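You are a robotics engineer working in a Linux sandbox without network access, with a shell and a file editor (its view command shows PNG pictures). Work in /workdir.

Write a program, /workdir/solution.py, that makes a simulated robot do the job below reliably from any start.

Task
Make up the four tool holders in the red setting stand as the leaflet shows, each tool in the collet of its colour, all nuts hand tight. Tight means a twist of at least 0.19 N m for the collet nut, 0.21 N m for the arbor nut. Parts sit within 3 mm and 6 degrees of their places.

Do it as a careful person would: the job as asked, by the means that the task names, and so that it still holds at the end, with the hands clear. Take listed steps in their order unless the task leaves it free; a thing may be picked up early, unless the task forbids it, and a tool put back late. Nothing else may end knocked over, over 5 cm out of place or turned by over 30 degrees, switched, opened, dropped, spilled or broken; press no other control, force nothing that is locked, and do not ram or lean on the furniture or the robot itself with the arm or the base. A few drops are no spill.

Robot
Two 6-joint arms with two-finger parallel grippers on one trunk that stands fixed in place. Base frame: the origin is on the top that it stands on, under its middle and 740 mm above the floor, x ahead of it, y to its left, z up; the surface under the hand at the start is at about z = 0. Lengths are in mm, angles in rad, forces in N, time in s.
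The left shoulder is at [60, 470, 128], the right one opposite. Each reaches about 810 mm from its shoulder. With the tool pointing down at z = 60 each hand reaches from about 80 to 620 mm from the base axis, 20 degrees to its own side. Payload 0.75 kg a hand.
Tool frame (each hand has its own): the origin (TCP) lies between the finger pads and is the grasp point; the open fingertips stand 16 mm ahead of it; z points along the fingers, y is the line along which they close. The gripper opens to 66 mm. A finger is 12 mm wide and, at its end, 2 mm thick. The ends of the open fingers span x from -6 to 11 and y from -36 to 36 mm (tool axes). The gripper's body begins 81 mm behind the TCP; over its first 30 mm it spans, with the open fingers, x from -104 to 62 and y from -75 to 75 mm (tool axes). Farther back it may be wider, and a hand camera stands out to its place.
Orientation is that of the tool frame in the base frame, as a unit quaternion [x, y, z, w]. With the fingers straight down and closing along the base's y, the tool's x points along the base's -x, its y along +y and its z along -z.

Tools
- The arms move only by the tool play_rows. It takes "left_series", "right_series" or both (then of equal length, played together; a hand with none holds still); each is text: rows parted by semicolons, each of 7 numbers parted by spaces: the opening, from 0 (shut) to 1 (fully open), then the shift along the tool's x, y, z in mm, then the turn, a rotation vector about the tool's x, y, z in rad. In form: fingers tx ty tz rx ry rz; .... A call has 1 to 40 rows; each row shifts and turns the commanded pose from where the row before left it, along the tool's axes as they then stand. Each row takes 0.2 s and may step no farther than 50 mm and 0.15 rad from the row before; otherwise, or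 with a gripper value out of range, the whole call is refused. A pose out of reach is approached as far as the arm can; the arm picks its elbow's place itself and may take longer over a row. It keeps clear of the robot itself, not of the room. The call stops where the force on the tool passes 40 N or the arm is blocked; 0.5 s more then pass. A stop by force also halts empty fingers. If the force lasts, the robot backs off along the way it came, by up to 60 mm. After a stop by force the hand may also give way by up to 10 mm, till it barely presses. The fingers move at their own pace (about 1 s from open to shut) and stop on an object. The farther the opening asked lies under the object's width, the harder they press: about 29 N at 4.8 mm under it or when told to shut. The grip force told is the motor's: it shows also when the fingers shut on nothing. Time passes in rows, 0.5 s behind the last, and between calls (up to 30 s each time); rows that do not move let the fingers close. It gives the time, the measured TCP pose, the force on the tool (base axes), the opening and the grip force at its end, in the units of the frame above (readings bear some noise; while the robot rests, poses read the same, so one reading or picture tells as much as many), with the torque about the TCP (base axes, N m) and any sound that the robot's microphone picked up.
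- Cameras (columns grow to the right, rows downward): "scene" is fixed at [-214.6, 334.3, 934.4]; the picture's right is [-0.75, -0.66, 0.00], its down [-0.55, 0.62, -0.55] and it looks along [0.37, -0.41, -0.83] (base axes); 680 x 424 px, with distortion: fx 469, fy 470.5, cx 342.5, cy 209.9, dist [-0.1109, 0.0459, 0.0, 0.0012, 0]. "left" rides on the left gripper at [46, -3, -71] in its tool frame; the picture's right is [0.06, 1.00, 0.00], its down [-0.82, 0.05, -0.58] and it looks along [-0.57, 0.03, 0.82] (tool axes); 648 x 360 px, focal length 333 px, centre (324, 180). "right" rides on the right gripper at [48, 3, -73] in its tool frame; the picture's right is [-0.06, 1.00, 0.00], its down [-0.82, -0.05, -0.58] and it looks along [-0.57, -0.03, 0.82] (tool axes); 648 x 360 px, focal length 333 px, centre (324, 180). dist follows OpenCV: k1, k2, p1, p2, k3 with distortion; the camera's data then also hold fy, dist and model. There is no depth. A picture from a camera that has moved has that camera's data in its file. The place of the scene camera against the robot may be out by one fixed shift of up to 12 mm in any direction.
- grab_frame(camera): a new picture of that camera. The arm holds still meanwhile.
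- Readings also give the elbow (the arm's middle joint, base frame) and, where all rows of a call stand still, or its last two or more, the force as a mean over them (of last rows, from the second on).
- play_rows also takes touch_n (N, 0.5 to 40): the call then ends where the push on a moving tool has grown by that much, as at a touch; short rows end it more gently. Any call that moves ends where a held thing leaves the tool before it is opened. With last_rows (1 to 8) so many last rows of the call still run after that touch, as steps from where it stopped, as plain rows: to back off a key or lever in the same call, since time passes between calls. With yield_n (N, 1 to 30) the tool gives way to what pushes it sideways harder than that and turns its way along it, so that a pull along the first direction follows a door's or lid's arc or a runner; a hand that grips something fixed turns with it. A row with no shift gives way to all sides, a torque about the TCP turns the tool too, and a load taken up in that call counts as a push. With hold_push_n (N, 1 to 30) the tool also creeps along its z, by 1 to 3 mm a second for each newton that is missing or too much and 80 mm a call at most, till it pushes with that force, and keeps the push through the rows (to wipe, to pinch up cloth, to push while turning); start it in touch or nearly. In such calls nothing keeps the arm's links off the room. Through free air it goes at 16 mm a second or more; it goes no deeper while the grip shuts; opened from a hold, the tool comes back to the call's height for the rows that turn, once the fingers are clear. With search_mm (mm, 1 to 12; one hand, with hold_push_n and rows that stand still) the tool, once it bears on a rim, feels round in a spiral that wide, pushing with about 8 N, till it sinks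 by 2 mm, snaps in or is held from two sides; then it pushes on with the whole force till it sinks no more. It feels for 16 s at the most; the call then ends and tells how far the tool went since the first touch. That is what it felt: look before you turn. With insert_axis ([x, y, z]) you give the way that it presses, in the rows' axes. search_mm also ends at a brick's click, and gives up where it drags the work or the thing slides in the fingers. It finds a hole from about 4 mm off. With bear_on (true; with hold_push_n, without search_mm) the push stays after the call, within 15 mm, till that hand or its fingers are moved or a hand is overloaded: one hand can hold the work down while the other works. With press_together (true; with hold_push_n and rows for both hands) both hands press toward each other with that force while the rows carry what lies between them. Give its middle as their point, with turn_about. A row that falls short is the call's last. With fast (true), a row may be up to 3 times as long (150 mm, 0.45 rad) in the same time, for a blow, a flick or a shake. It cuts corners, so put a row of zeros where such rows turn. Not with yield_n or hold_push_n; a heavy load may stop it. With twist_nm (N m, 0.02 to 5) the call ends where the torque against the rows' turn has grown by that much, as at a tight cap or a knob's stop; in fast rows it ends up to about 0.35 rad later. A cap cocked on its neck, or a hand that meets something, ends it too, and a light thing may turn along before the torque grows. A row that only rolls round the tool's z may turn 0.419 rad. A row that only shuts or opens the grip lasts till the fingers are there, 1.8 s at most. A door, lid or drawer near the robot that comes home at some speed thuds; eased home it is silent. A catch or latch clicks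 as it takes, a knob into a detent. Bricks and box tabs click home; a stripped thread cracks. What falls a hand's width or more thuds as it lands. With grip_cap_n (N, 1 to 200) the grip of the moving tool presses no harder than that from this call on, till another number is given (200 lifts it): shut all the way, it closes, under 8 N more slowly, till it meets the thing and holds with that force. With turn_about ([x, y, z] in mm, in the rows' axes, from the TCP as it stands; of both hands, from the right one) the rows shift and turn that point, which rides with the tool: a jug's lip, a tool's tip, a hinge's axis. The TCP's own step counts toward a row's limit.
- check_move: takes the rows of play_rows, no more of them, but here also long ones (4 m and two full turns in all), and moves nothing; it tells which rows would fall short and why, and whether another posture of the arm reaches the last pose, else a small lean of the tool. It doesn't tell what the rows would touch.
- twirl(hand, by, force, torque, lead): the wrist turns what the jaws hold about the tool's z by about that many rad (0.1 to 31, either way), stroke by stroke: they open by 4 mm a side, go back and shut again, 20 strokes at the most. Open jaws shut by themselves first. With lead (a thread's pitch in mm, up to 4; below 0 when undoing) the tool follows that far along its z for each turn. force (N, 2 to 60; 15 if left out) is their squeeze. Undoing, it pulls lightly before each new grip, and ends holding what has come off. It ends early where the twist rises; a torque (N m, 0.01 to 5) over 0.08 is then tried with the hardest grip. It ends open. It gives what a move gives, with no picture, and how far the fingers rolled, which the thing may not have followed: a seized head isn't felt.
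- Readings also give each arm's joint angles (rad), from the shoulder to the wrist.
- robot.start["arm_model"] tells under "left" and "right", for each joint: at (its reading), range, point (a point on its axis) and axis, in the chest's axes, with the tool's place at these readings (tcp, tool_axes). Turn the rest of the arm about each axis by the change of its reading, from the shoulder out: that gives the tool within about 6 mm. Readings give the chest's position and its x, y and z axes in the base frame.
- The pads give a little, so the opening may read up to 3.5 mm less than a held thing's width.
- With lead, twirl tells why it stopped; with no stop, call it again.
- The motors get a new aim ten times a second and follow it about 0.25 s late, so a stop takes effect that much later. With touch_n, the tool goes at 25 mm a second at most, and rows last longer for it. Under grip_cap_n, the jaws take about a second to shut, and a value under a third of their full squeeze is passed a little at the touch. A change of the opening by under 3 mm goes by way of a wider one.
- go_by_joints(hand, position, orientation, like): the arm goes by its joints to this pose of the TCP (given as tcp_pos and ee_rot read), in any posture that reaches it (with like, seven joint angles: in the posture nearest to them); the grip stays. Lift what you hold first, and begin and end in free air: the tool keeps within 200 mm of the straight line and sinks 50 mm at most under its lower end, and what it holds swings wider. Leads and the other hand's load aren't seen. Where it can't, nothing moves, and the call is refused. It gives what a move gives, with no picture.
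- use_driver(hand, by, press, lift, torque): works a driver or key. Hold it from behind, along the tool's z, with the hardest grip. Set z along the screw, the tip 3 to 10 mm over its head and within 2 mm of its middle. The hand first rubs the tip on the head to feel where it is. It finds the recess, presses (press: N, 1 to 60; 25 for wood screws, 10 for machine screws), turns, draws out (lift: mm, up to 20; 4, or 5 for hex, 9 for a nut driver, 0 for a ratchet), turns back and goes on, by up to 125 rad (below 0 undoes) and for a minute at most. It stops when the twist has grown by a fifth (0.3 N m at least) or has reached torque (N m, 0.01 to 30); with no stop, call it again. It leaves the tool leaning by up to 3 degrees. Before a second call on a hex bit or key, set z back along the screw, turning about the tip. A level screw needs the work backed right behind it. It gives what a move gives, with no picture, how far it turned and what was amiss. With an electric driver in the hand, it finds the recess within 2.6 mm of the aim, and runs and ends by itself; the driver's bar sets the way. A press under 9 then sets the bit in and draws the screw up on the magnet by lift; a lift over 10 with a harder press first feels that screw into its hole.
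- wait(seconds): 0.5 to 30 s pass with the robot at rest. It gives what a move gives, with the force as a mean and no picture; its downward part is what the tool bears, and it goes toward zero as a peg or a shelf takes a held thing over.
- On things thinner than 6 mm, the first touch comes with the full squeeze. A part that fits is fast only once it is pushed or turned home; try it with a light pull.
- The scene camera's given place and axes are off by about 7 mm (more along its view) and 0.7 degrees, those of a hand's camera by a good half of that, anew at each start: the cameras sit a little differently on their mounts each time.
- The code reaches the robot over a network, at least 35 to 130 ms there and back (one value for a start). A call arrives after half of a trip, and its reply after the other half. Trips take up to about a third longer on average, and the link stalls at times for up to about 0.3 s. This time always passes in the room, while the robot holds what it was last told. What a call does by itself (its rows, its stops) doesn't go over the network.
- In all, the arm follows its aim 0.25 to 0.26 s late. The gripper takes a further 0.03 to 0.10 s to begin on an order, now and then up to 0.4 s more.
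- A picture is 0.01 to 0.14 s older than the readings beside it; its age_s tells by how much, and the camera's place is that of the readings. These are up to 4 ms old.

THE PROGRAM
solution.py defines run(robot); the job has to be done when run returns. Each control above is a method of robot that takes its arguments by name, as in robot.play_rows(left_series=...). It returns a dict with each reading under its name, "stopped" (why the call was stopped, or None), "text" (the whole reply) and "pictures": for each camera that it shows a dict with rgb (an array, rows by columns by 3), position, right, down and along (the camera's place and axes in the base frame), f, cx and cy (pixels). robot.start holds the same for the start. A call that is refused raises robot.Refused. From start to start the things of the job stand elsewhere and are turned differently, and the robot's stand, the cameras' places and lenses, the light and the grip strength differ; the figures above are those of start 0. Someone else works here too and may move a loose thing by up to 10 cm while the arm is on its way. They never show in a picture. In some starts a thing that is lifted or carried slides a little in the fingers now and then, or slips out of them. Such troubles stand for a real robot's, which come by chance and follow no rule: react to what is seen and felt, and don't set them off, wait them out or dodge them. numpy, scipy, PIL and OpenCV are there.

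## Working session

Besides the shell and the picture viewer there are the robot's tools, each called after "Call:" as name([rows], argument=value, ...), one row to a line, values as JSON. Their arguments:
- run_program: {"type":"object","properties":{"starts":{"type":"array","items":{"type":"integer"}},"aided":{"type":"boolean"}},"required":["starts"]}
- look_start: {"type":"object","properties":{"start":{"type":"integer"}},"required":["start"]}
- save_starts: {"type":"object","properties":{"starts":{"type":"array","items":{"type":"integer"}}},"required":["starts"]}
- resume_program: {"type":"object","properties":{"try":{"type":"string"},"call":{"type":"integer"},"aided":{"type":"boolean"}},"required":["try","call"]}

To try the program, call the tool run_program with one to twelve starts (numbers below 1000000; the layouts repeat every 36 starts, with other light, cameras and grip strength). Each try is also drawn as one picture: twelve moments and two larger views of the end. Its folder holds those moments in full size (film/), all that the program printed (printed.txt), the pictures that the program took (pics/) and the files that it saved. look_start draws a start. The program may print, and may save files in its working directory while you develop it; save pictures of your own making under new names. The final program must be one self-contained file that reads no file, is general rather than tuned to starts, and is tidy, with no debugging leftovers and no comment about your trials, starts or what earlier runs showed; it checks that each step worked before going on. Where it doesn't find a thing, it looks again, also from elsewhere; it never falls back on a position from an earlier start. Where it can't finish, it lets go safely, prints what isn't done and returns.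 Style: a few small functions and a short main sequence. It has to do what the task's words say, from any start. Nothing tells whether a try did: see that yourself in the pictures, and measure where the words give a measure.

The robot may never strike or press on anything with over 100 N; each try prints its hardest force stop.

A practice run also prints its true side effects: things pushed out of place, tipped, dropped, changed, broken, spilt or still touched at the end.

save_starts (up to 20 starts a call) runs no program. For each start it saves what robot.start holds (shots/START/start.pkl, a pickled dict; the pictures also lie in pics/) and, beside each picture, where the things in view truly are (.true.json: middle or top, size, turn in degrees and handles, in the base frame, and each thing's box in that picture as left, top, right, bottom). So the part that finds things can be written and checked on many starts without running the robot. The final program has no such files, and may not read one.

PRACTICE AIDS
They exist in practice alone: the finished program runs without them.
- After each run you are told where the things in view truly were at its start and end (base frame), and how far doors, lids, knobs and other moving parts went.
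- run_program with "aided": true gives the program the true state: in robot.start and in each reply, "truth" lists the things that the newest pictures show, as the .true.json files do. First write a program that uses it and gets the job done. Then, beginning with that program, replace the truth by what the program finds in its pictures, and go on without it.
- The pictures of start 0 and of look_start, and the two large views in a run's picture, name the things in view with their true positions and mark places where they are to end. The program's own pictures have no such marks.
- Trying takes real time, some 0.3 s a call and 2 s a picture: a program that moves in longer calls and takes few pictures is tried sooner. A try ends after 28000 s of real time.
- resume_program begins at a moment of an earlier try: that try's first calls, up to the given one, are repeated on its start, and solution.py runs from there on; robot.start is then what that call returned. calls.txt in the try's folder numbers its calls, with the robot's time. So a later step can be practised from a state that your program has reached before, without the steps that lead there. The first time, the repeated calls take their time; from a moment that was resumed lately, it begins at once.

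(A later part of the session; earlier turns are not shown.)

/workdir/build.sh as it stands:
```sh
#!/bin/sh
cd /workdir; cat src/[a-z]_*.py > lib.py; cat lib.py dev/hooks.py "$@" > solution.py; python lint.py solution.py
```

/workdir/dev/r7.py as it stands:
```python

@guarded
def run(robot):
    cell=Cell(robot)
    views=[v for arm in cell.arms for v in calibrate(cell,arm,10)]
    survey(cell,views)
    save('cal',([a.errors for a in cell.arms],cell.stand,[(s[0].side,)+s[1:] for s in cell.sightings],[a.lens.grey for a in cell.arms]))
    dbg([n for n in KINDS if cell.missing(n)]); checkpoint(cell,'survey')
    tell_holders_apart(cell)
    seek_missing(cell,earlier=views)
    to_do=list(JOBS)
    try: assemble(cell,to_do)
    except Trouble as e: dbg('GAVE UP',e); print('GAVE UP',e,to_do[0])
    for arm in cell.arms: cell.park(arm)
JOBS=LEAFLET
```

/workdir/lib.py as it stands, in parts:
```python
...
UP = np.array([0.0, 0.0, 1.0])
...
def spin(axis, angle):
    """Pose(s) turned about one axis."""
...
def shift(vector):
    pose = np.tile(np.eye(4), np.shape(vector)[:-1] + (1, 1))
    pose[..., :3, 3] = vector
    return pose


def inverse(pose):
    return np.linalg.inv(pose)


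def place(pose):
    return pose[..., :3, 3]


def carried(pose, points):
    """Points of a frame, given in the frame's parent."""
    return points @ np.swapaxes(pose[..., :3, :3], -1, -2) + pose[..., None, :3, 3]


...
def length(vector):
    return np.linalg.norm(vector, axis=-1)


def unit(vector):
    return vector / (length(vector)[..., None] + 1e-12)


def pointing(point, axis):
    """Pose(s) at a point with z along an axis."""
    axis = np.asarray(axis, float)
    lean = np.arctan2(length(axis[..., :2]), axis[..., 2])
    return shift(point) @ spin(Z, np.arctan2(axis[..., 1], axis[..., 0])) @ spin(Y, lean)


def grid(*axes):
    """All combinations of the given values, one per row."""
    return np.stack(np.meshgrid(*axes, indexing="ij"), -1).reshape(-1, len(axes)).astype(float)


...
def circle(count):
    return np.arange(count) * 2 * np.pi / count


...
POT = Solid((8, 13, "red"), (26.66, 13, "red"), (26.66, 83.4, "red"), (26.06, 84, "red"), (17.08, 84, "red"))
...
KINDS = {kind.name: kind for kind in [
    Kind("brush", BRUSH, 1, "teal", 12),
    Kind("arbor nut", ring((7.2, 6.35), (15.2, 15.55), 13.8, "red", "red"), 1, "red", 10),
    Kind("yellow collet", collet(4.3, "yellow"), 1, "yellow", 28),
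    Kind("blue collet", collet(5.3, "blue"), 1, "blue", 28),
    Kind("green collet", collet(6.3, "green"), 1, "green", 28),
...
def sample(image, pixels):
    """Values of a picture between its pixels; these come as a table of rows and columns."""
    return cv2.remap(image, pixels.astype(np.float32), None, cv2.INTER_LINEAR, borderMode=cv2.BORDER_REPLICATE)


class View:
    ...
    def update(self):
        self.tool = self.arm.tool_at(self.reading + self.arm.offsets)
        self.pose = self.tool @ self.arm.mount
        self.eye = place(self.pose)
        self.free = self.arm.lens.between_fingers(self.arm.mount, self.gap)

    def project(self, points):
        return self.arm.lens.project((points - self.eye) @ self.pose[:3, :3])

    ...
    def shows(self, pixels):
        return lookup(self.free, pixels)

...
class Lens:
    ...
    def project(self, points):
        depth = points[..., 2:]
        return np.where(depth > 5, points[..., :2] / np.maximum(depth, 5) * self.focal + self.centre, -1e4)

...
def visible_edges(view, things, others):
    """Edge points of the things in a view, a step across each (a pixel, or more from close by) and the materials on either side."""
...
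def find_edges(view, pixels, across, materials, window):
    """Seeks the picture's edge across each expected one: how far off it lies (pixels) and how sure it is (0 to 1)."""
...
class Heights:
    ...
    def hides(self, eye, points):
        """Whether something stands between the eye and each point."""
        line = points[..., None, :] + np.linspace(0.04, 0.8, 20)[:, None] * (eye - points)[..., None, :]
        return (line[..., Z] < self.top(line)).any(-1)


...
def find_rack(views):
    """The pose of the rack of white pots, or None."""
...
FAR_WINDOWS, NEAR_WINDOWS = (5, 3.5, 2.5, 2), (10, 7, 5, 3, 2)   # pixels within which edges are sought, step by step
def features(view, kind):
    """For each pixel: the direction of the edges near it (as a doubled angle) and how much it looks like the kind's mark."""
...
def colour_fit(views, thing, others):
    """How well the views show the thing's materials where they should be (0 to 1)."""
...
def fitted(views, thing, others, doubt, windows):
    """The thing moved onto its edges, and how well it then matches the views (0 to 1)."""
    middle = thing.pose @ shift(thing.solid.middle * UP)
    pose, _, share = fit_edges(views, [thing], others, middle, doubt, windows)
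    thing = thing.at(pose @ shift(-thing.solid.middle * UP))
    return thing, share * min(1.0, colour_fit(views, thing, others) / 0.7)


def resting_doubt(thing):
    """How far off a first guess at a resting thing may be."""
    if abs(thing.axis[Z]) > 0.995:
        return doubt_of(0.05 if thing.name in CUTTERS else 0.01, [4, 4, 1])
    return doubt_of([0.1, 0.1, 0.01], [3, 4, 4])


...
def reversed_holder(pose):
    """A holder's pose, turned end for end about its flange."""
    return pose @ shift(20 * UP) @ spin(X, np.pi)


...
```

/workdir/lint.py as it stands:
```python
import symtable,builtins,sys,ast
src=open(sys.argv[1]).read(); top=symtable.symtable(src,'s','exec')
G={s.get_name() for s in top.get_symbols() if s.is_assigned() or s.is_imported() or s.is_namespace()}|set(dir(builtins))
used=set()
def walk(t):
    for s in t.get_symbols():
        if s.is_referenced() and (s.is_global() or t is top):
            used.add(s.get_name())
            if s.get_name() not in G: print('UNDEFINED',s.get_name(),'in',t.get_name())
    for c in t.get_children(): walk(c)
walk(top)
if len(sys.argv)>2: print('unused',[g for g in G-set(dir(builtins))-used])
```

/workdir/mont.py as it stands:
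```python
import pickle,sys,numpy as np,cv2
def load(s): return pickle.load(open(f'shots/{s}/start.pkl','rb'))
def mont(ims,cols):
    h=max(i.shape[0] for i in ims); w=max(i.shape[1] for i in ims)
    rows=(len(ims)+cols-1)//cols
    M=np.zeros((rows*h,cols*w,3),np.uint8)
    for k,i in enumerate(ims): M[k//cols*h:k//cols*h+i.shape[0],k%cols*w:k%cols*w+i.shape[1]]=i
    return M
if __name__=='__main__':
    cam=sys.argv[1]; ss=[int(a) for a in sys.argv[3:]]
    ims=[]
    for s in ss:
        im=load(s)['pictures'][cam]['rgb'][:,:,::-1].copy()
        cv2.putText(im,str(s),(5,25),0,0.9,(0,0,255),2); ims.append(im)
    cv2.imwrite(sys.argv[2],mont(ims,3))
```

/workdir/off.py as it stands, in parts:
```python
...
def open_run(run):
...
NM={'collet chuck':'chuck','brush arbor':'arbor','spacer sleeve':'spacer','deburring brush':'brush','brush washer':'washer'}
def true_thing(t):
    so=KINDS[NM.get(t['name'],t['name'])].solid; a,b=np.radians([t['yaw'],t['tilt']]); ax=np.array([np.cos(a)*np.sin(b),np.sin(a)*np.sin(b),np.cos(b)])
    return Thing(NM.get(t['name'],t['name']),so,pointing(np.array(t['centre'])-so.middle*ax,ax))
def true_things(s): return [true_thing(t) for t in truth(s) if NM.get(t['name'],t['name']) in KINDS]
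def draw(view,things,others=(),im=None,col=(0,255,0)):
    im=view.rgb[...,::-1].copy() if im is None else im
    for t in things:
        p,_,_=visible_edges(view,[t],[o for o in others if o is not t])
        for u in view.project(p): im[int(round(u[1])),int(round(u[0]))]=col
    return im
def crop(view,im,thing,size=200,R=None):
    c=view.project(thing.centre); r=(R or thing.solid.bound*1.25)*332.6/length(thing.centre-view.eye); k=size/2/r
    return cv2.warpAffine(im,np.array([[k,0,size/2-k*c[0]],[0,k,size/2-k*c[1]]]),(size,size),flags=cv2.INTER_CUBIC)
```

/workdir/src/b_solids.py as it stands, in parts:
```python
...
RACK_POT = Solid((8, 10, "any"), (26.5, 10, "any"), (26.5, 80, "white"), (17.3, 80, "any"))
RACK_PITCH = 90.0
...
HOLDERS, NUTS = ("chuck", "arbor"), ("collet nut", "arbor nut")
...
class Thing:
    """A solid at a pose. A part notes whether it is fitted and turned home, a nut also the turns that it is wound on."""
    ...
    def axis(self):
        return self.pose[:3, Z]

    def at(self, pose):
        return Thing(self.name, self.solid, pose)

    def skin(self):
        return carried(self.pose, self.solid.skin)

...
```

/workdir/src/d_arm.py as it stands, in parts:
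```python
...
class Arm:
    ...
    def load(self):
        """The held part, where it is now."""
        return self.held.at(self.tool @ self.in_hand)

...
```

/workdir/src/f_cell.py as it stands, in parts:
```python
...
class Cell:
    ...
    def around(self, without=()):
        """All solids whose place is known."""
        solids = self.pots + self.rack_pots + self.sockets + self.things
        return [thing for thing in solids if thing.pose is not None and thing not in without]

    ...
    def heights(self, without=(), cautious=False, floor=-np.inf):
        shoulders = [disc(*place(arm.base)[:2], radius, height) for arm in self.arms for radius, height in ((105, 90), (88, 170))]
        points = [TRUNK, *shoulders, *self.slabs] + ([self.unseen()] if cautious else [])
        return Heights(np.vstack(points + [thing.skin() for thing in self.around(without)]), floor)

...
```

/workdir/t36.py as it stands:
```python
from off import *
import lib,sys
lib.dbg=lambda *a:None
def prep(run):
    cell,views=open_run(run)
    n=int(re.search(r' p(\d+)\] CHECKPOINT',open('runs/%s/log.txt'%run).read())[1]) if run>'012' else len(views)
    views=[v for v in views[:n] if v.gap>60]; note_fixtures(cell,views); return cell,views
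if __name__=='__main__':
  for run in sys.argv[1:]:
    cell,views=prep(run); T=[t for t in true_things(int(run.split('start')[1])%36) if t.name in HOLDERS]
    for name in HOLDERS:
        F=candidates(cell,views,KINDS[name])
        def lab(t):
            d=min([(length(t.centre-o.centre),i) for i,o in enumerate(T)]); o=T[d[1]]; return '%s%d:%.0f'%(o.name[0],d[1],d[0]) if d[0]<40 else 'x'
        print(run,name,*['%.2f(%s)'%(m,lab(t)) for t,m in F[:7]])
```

View /workdir/tmp/a.png

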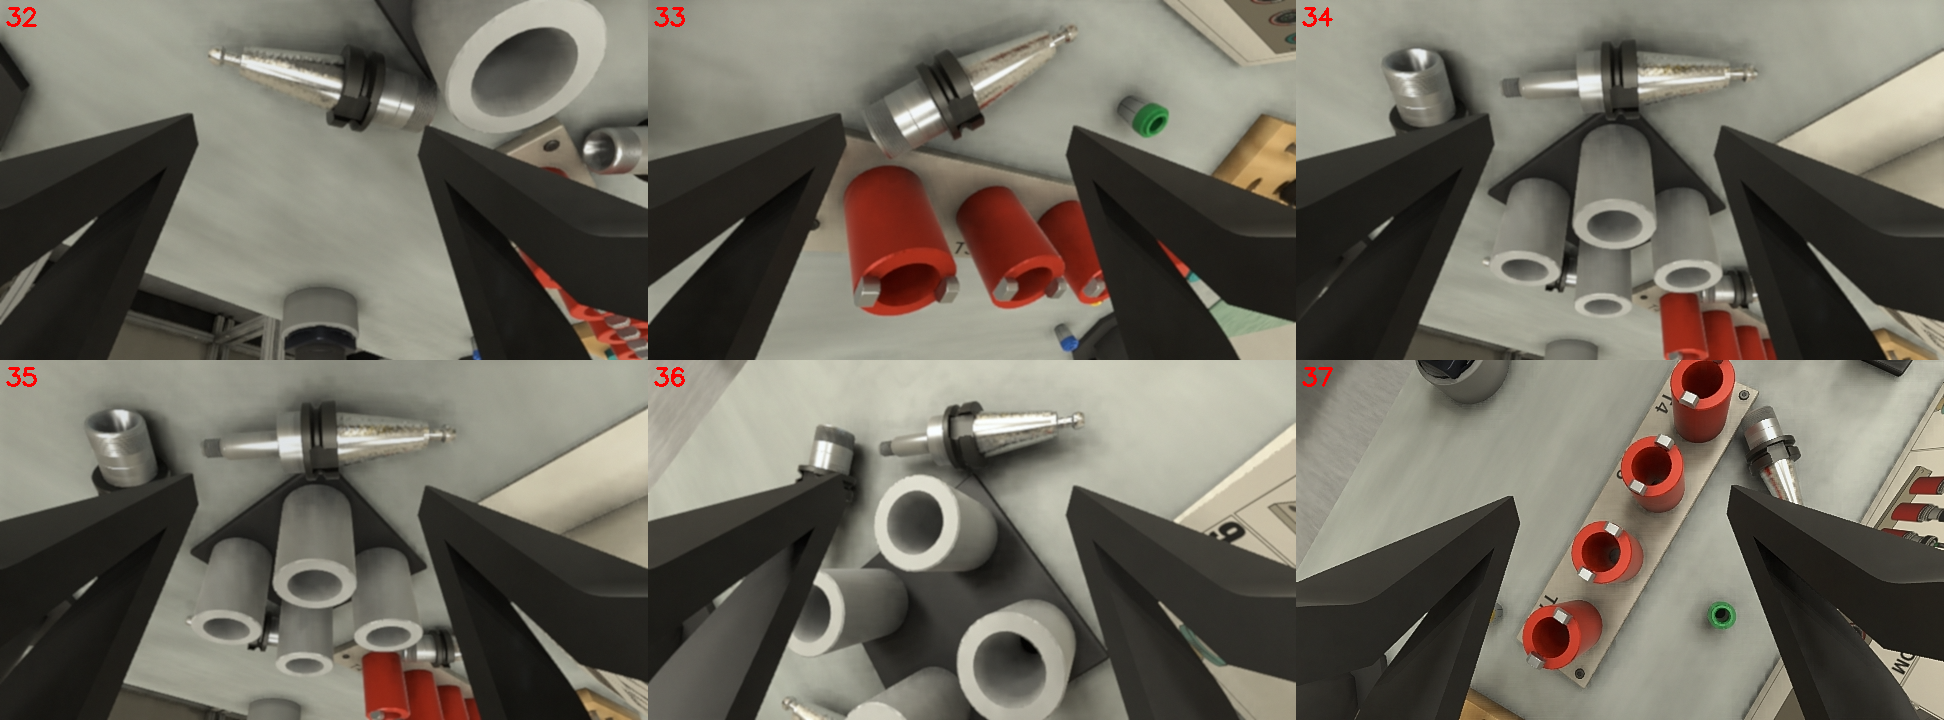

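```bash
cd /workdir && ./build.sh dev/r7.py >/dev/null; cat > t48.py <<'E'
from t36 import *
run=sys.argv[1]; pics=[int(a) for a in sys.argv[2:]]
cell,sv=prep(run); _,views=open_run(run)
for v in views: v.arm=[a for a in cell.arms if a.side==v.arm.side][0]; v.update()
T=[t for t in true_things(int(run.split('start')[1])%36) if t.name in HOLDERS]
ims=[]
for i in pics:
    v=views[i]; t=min(T,key=lambda t:length(v.project(t.centre)-[324,90]))
    best=None
    for d in grid([-6,0,6],[-6,0,6],[0]):
        s,m=fitted([v],t.at(shift(d)@t.pose),cell.around(),resting_doubt(t),NEAR_WINDOWS)
        if best is None or m>best[1]: best=s,m
    s,m=best; c=colour_fit([v],s,cell.around())
    print(i,t.name,'match %.2f colour %.2f'%(m,c),s.centre-t.centre,v.arm.lens.grey)
    ims.append(crop(v,draw(v,[s],cell.around()),s,480))
cv2.imwrite('tmp/a.png',mont(ims,min(4,len(ims))))
E
python t48.py 023_start16 31 32 33 34 35 36
```

```text
31 chuck match 0.57 colour 1.00 [ 3.25 -1.24 -2.12] [166. 166. 150.]
32 chuck match 0.33 colour 1.00 [ 1.48 -0.85 -0.14] [166. 166. 150.]
33 chuck match 0.43 colour 1.00 [-0.17 -3.01 -2.47] [166. 166. 150.]
34 arbor match 0.29 colour 1.00 [-2.56 -0.17 -0.28] [166. 166. 150.]
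35 arbor match 0.29 colour 1.00 [ 1.72  4.59 -0.97] [166. 166. 150.]
36 arbor match 0.28 colour 1.00 [ 1.68 -4.8   0.76] [166. 166. 150.]
```

View /workdir/tmp/a.png

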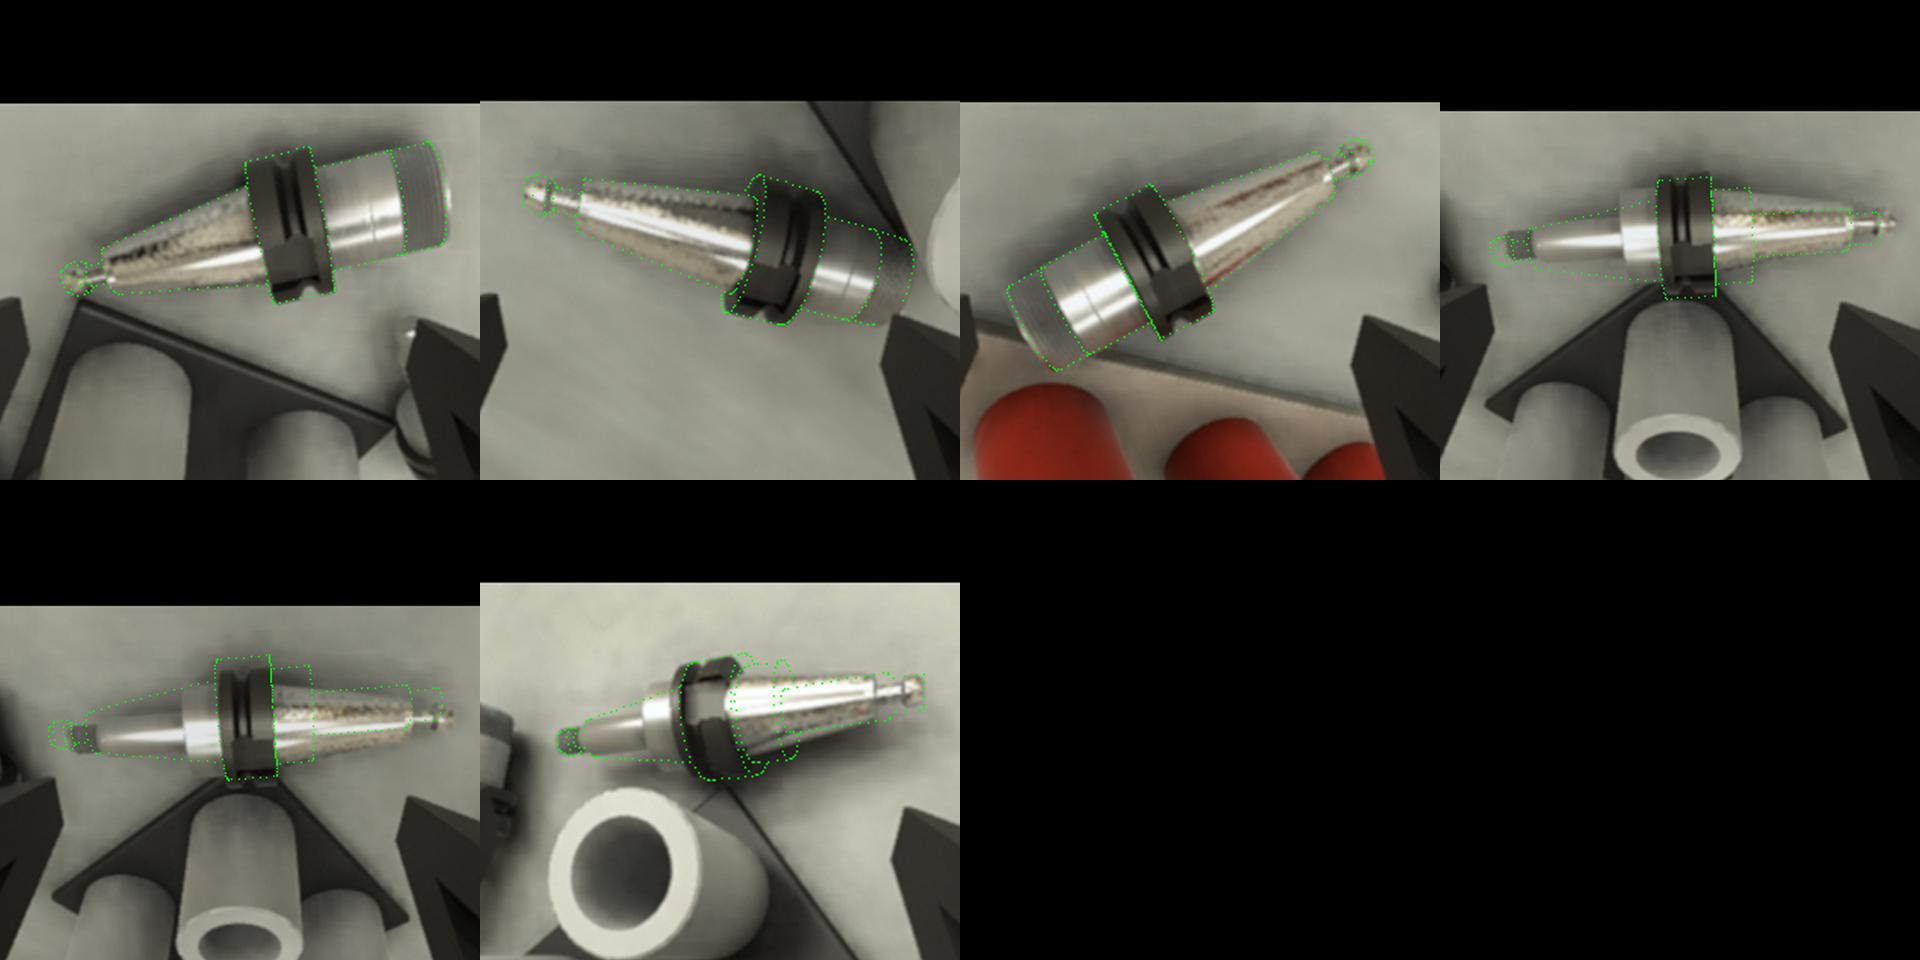

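```bash
cd /workdir && cat > t48.py <<'E'
from t36 import *
run=sys.argv[1]; pics=[int(a) for a in sys.argv[2:]]
cell,sv=prep(run); _,views=open_run(run)
for v in views: v.arm=[a for a in cell.arms if a.side==v.arm.side][0]; v.update()
T=[t for t in true_things(int(run.split('start')[1])%36) if t.name in HOLDERS]
ims=[]
for i in pics:
    v=views[i]; t=min(T,key=lambda t:length(v.project(t.centre)-[324,90]))
    print(t.centre,t.axis)
    t=t.at(reversed_holder(t.pose))
    best=None
    for d in grid([-6,0,6],[-6,0,6],[0]):
        s,m=fitted([v],t.at(shift(d)@t.pose),cell.around(),resting_doubt(t),NEAR_WINDOWS)
        if best is None or m>best[1]: best=s,m
    s,m=best; c=colour_fit([v],s,cell.around())
    print(i,t.name,'match %.2f colour %.2f'%(m,c),s.centre-t.centre,s.axis,v.arm.lens.grey)
    p,a,mt=visible_edges(v,[s],cell.around()); px=v.project(p); off,sure=find_edges(v,px,a,mt,2)
    k=5; c=v.project(s.centre); M=np.array([[k,0,480-k*c[0]],[0,k,240-k*c[1]]]); im=cv2.warpAffine(v.rgb[...,::-1].copy(),M,(960,480),flags=cv2.INTER_CUBIC)
    for u,o,su in zip(px,off,sure):
        q=(M@np.r_[u,1]).astype(int); cv2.circle(im,tuple(map(int,q)),2,(0,int(255*su),int(255*(1-su))) if abs(o)<1.2 else (255,0,0),-1)
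    ims.append(im)
cv2.imwrite('tmp/a.png',mont(ims,min(2,len(ims))))
E
python t48.py 023_start16 34 35 36
```

```text
[474. 353.  22.] [ 0.77 -0.64  0.  ]
34 arbor match 0.44 colour 1.00 [-1.64  0.75 -2.48] [-0.77  0.64 -0.02] [166. 166. 150.]
[474. 353.  22.] [ 0.77 -0.64  0.  ]
35 arbor match 0.41 colour 1.00 [-1.39  0.36 -2.79] [-0.77  0.64 -0.02] [166. 166. 150.]
[474. 353.  22.] [ 0.77 -0.64  0.  ]
36 arbor match 0.48 colour 1.00 [-2.01  0.71 -2.8 ] [-0.75  0.66 -0.01] [166. 166. 150.]
```

View /workdir/tmp/a.png

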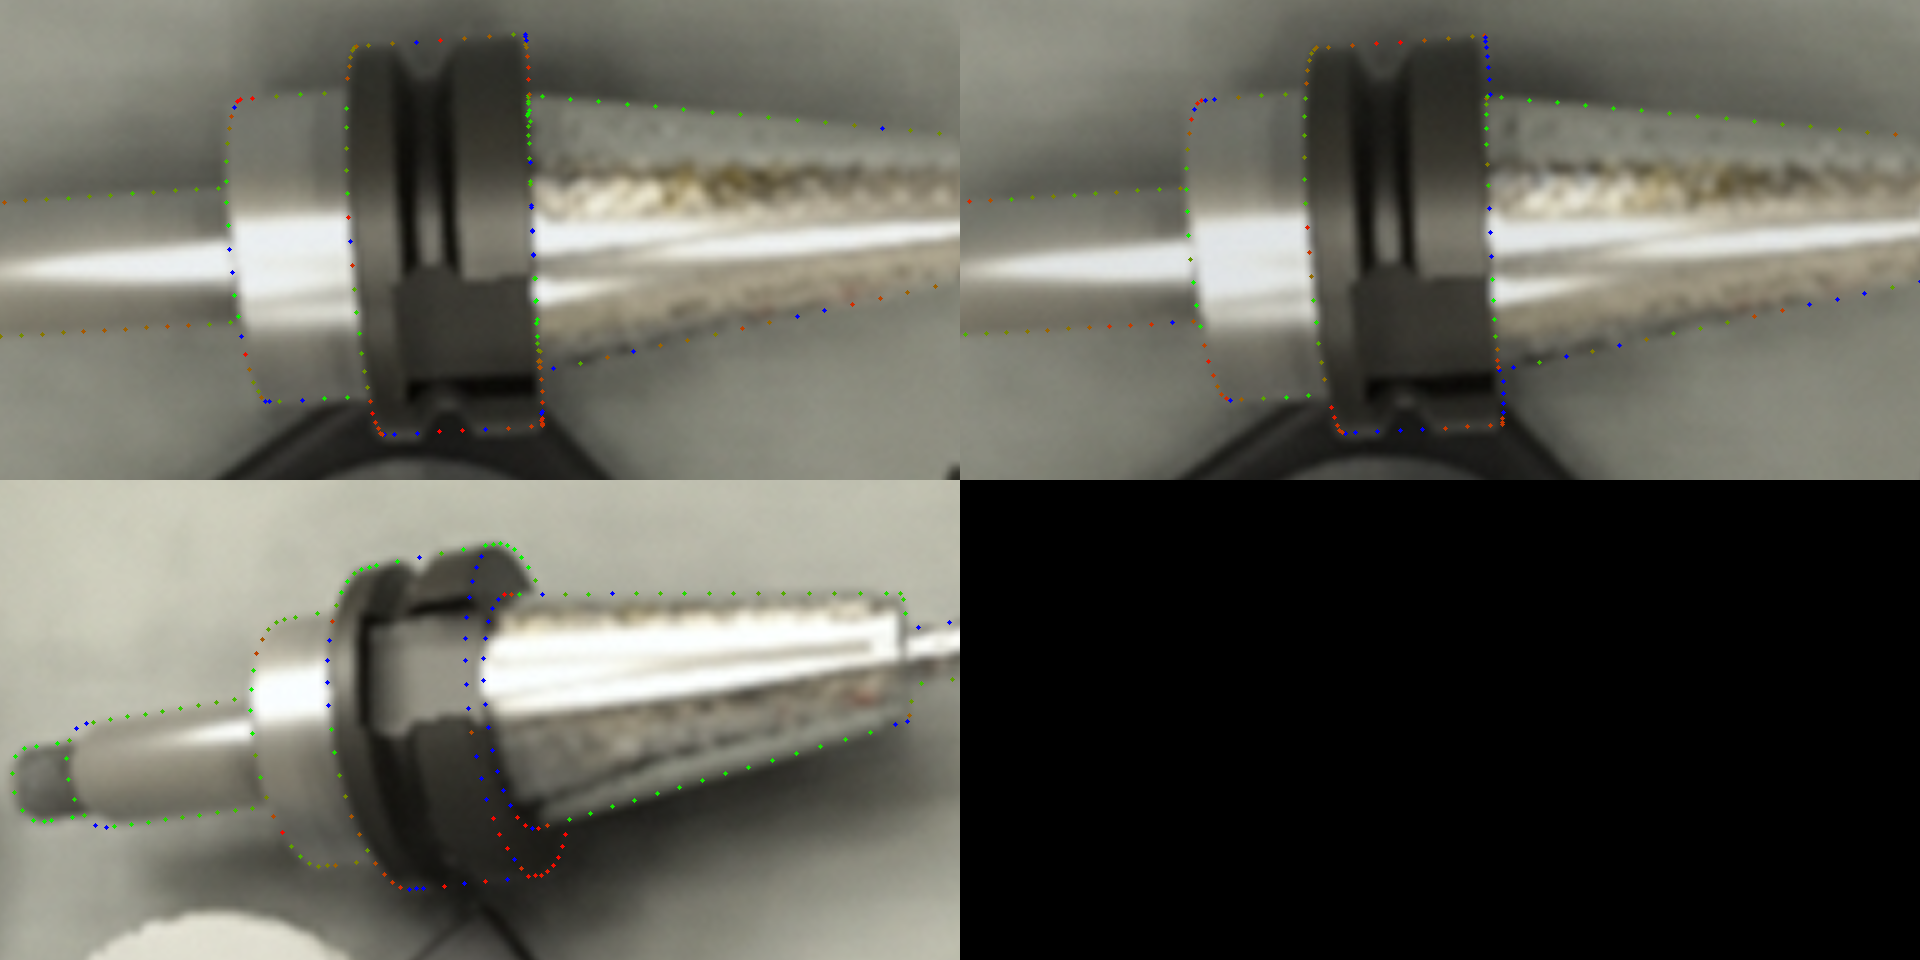

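```bash
cd /workdir && ls runs | tr '\n' ' ' | cut -c1-3000; echo; grep -l "holder .* lead" runs/*/log.txt | tr '\n' ' '; echo; cat truths.py; python - <<'E'
import pickle
p=pickle.load(open('/workdir/runs/023_start16/v/034.pkl','rb'))
print([t for t in p['truth'] if 'arbor' in t['name'] or 'chuck' in t['name']])
E
```

```text
002_start1 004_start0 005_start0 006_start0 007_start0 007_start12 008_start0 009_start0 009_start1 009_start2 009_start3 010_start0 010_start12 010_start4 011_start0 011_start1 011_start10 011_start11 011_start2 011_start3 011_start4 011_start5 011_start6 011_start7 011_start8 011_start9 012_start2 012_start8 013_start2 014_start2 015_start0 015_start8 016_start0 017_start0 017_start1 017_start11 017_start8 018_start0 018_start1 018_start11 018_start8 019_start1 019_start11 019_start8 020_start0 020_start5 020_start8 021_start0 021_start1 021_start11 021_start3 021_start8 021_start9 022_start0 022_start3 023_start13 023_start14 023_start15 023_start16 023_start17 023_start9 

runs/022_start0/log.txt runs/022_start3/log.txt runs/023_start13/log.txt runs/023_start14/log.txt runs/023_start15/log.txt runs/023_start16/log.txt runs/023_start17/log.txt runs/023_start9/log.txt 
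import json,pickle
def truth(s):
    T={}
    L=[]
    for c in ['scene','left','right']:
        for t in json.load(open(f'shots/{s}/pics/000_{c}.true.json'))['things']:
            k=(t['name'],tuple(t['centre']))
            if k not in T: T[k]=t
    return list(T.values())
if __name__=='__main__':
    names=set()
    for s in range(36):
        T=truth(s)
        for t in T: names.add(t['name'])
        f=lambda t:'(%d,%d,%d|y%d t%d)'%(*t['centre'],t['yaw'],t['tilt'])
        print(s,len(T),'H',' '.join(f(t) for t in T if t['name']=='collet chuck'),'A',' '.join(f(t) for t in T if t['name']=='brush arbor'))
    print(names)
    for s in range(36):
        T=truth(s)
        f=lambda t:'%s(%d,%d,%d%s)'%(t['name'][0],*t['centre'],'' if t['tilt']==0 else ' t%d'%t['tilt'])
        print(s,' '.join(f(t) for t in sorted(T,key=lambda t:t['name']) if t['name'].endswith('collet')),'|',' '.join(f(t) for t in sorted(T,key=lambda t:t['name']) if t['name'] in('drill','reamer','end mill','spacer sleeve')), [t['yaw'] for t in T if t['name']=='drill'])
[{'name': 'collet chuck', 'centre': [246.0, 248.0, 22.0], 'size': [43.0, 45.0, 126.0], 'yaw': -60.0, 'tilt': 90, 'foot_top_z': [0.0, 43.0]}, {'name': 'collet chuck', 'centre': [344.0, 410.0, 22.0], 'size': [43.0, 45.0, 126.0], 'yaw': 38.0, 'tilt': 90, 'foot_top_z': [0.0, 43.0]}, {'name': 'collet chuck', 'centre': [391.0, 38.0, 22.0], 'size': [43.0, 45.0, 126.0], 'yaw': 138.0, 'tilt': 90, 'foot_top_z': [0.0, 43.0]}, {'name': 'brush arbor', 'centre': [474.0, 353.0, 22.0], 'size': [43.0, 45.0, 154.0], 'yaw': -40.0, 'tilt': 90, 'foot_top_z': [0.0, 43.0]}]
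```

```bash
cd /workdir && cat > t49.py <<'E'
# dataset of close views of lying holders
from t36 import *
out=[]
for run in sorted(os.listdir('runs')):
    if run<'011' or not os.path.exists('runs/%s/cal.pkl'%run) or not os.path.exists('runs/%s/v/000.pkl'%run): continue
    try: cell,sv=prep(run)
    except Exception as e: print(run,repr(e)[:60]); continue
    _,views=open_run(run); n=0; s=int(run.split('start')[1])%36
    T0=[t for t in true_things(s) if t.name in HOLDERS and abs(t.axis[Z])<0.3]
    for v in views:
        if v.gap<60: continue
        v.arm=[a for a in cell.arms if a.side==v.arm.side][0]; v.update()
        if v.n<len(sv): now=T0
        elif v.info['truth']: now=[true_thing(t) for t in v.info['truth'] if NM.get(t['name']) in HOLDERS and t['tilt']>75]
        else: continue
        for t in now:
            if length(v.eye-t.centre)<290 and v.shows(v.project(t.skin()[::40])).mean()>0.93 and not cell.heights().hides(v.eye,t.skin()[::200]+3*UP).mean()>0.15:
                out.append((run,v.n,t.name,t.pose)); n+=1
    print(run,n,end='; ')
pickle.dump(out,open('tmp/holder_views.pkl','wb')); print(len(out))
E
time python t49.py
```

```text
011_start0 0; 011_start1 0; 011_start10 0; 011_start11 0; 011_start2 0; 011_start3 0; 011_start4 0; 011_start5 0; 011_start6 0; 011_start7 0; 011_start8 0; 011_start9 0; 012_start2 0; 015_start0 0; 015_start8 0; 017_start0 TypeError("'NoneType' object is not subscriptable")
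017_start1 TypeError("'NoneType' object is not subscriptable")
017_start11 TypeError("'NoneType' object is not subscriptable")
017_start8 TypeError("'NoneType' object is not subscriptable")
018_start0 3; 018_start1 1; 018_start11 0; 018_start8 2; 019_start1 1; 019_start11 0; 019_start8 1; 020_start0 7; 020_start8 4; 021_start0 3; 021_start1 5; 021_start11 4; 021_start3 42; 021_start8 71; 021_start9 18; 022_start0 4; 022_start3 3; 023_start13 10; 023_start14 11; 023_start15 9; 023_start16 24; 023_start17 8; 023_start9 12; 243
real	5m39.516s
user	6m51.595s
sys	0m29.109s
```

```bash
cd /workdir && cat > t50.py <<'E'
# compact dataset
from t36 import *
D=pickle.load(open('tmp/holder_views.pkl','rb')); out=[]
for run in sorted({d[0] for d in D}):
    own=[d for d in D if d[0]==run]
    if len(own)>12: own=[own[int(i)] for i in np.linspace(0,len(own)-1,12)]
    cell,views=open_run(run)
    rack=find_rack(views[:30]); rp=[] if rack is None else [Thing("rack", RACK_POT, rack @ shift(point * RACK_PITCH)) for point in grid([-0.5, 0.5], [-0.5, 0.5], [0])]
    for _,n,name,pose in own:
        v=views[n]; v.arm.robot=None; v.info=None
        out.append((run,v,name,pose,[(t.name,t.pose) for t in cell.pots+rp]))
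pickle.dump(out,open('tmp/holder_set.pkl','wb')); print(len(out))
E
time python t50.py
```

```text
136
real	0m43.040s
user	0m43.045s
sys	0m2.625s
```

```bash
cd /workdir && cat > t51.py <<'E'
from t36 import *
import multiprocessing as mp
D=pickle.load(open('tmp/holder_set.pkl','rb'))
def nose(view,thing,others,img):
    p,a,mt=visible_edges(view,[thing],others)
    if len(p)<10: return [0]*6
    px=view.project(p); off,sure=find_edges(view,px,a,mt,2); h=carried(inverse(thing.pose),p)[:,Z]
    val=sample(img,px[None])[0]; u,v=unit(a).T
    al=(u*u-v*v)*val[:,0]+2*u*v*val[:,1]
    ok=sure*(np.abs(off)<1.2); N=h>35
    if N.sum()<3: return [ok.mean(),0,al.mean(),0,0,0]
    F=h>50
    return [ok.mean(),ok[N].mean(),al.mean(),al[N].mean(),ok[F].mean() if F.any() else 0,al[F].mean() if F.any() else 0]
def one(k):
    run,v,name,pose,oth=D[k]; others=[Thing(n,POT if n=='pot' else RACK_POT,p) for n,p in oth]; rng=np.random.default_rng(k)
    img=features(v,KINDS['chuck']); mid=shift([0,0,10])
    fl=pose@mid; pose=shift(place(fl)+np.r_[rng.normal(0,2,2),0])@spin(Z,rng.normal(0,0.04))@shift(-place(fl))@pose
    R={}
    for nm in HOLDERS:
        for d,p in enumerate((pose,reversed_holder(pose))):
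            t=Thing(nm,KINDS[nm].solid,p); c=place(p@mid); L=[]
            for yaw,side in [(0,0),(-.07,0),(.07,0),(0,-3),(0,3),(-.07,-3),(.07,3),(-.07,3),(.07,-3)]:
                st=t.at(shift(c+side*unit(np.cross(t.axis,UP)))@spin(Z,yaw)@shift(-c)@p)
                s,m=fitted([v],st,others,resting_doubt(t),NEAR_WINDOWS); L.append([m]+nose(v,s,others,img)+list(s.centre)+list(s.axis))
            R[nm,d]=np.array(L)
    return R
if __name__=='__main__':
    t=time.time()
    with mp.Pool(2) as P: pickle.dump(P.map(one,range(len(D))),open('tmp/holder_fit.pkl','wb'))
    print(time.time()-t)
E
OMP_NUM_THREADS=1 OPENBLAS_NUM_THREADS=1 python t51.py
cat > t52.py <<'E'
import pickle,numpy as np
from lib import *
np.set_printoptions(suppress=True,precision=2,linewidth=200)
D=pickle.load(open('tmp/holder_set.pkl','rb')); F=pickle.load(open('tmp/holder_fit.pkl','rb'))
for starts in ([0],[0,1,2],[0,1,2,3,4],list(range(9))):
  for sel in ('m','m+al'):
    rows=[]
    for (run,v,name,pose,_),R in zip(D,F):
        f=lambda r:r[:,0]+(r[:,3] if sel!='m' else 0)
        best={k:r[starts][f(r[starts]).argmax()] for k,r in R.items()}
        other=[n for n in HOLDERS if n!=name][0]
        dtrue=max((0,1),key=lambda d:(R[name,d][:,0]+R[name,d][:,3]).max())
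        o=max((best[other,d] for d in (0,1)),key=lambda r:f(r[None])[0])
        rows.append([best[name,dtrue][:7],best[name,dtrue][:7]-o[:7],best[name,dtrue][:7]-best[name,1-dtrue][:7]])
    rows=np.array(rows)
    print(len(starts),sel,'true m pct',np.percentile(rows[:,0,0],[0,3,10,50]),'al',np.percentile(rows[:,0,3],[0,3,10,50]))
    print('   vs other: wrong',(rows[:,1]<=0).sum(0),'mean/sd',rows[:,1].mean(0)/rows[:,1].std(0),' vs reversed: wrong',(rows[:,2]<=0).sum(0),rows[:,2].mean(0)/rows[:,2].std(0))
E
python t52.py
```

```text
123.44135665893555
1 m true m pct [0.   0.   0.   0.41] al [-0.06 -0.01  0.03  0.3 ]
   vs other: wrong [33 20 17 15  9 18 11] mean/sd [1.06 1.13 1.2  1.2  1.34 1.21 1.37]  vs reversed: wrong [26 17 22 20 15 21 15] [1.19 1.24 1.1  1.26 1.2  1.05 1.21]
1 m+al true m pct [0.   0.   0.   0.41] al [-0.06 -0.01  0.03  0.3 ]
   vs other: wrong [31 22 21 21 12 23 13] mean/sd [1.07 1.1  1.07 1.14 1.24 1.1  1.28]  vs reversed: wrong [26 17 22 20 15 21 15] [1.19 1.24 1.1  1.26 1.2  1.05 1.21]
3 m true m pct [0.   0.   0.   0.47] al [-0.05 -0.01  0.03  0.33]
   vs other: wrong [31 20 20 15 10 23 13] mean/sd [1.14 1.21 1.15 1.3  1.3  1.17 1.33]  vs reversed: wrong [25 15 23 19 16 26 19] [1.27 1.35 1.06 1.35 1.16 0.99 1.16]
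3 m+al true m pct [0.   0.   0.   0.47] al [-0.02  0.01  0.05  0.33]
   vs other: wrong [31 18 23 19 14 19 15] mean/sd [1.14 1.15 1.08 1.21 1.21 1.13 1.24]  vs reversed: wrong [27 15 23 15 15 30 18] [1.26 1.36 1.08 1.38 1.17 1.   1.17]
5 m true m pct [0.   0.   0.   0.52] al [-0.05 -0.    0.04  0.35]
   vs other: wrong [24 17 22 13 12 21 15] mean/sd [1.31 1.35 1.18 1.42 1.36 1.24 1.41]  vs reversed: wrong [21 12 21 15 13 19 13] [1.47 1.51 1.19 1.5  1.28 1.13 1.29]
5 m+al true m pct [0.   0.   0.   0.51] al [-0.02  0.03  0.06  0.35]
   vs other: wrong [26 19 21 17 13 19 15] mean/sd [1.32 1.33 1.16 1.39 1.35 1.2  1.36]  vs reversed: wrong [22 10 19  9 12 22 14] [1.47 1.54 1.18 1.55 1.26 1.12 1.28]
9 m true m pct [0.   0.   0.   0.53] al [-0.05 -0.    0.05  0.35]
   vs other: wrong [19 14 18 10 10 17 14] mean/sd [1.41 1.48 1.27 1.53 1.44 1.29 1.46]  vs reversed: wrong [17  8 19 13 13 18 12] [1.64 1.68 1.23 1.57 1.29 1.14 1.31]
9 m+al true m pct [0.   0.   0.   0.53] al [0.03 0.03 0.08 0.35]
   vs other: wrong [22 15 13 12 10 15 11] mean/sd [1.41 1.43 1.26 1.49 1.41 1.27 1.41]  vs reversed: wrong [19  8 16  2 10 20 15] [1.63 1.71 1.25 1.68 1.3  1.16 1.32]
```

```bash
cd /workdir && cat > t53.py <<'E'
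from off import *
D=pickle.load(open('tmp/holder_set.pkl','rb')); F=pickle.load(open('tmp/holder_fit.pkl','rb'))
ims=[]
for k,((run,v,name,pose,oth),R) in enumerate(zip(D,F)):
    r=np.vstack([R[name,0],R[name,1]]); b=r[(r[:,0]+r[:,1]+r[:,3]).argmax()]
    if b[0]<0.36:
        so=KINDS[name].solid; t=Thing(name,so,pointing(b[7:10]-so.middle*b[10:13],b[10:13]))
        im=crop(v,draw(v,[t]),t,300); cv2.putText(im,'%d %s %d'%(k,run[1:3]+run[8:],v.n),(3,15),0,0.5,(0,0,255),1); cv2.putText(im,'%.2f %.2f %.2f'%(b[0],b[1],b[3]),(3,290),0,0.5,(0,0,255),1); ims.append(im)
print(len(ims)); cv2.imwrite('tmp/a.png',mont(ims,6))
E
python t53.py
```

```text
36
```

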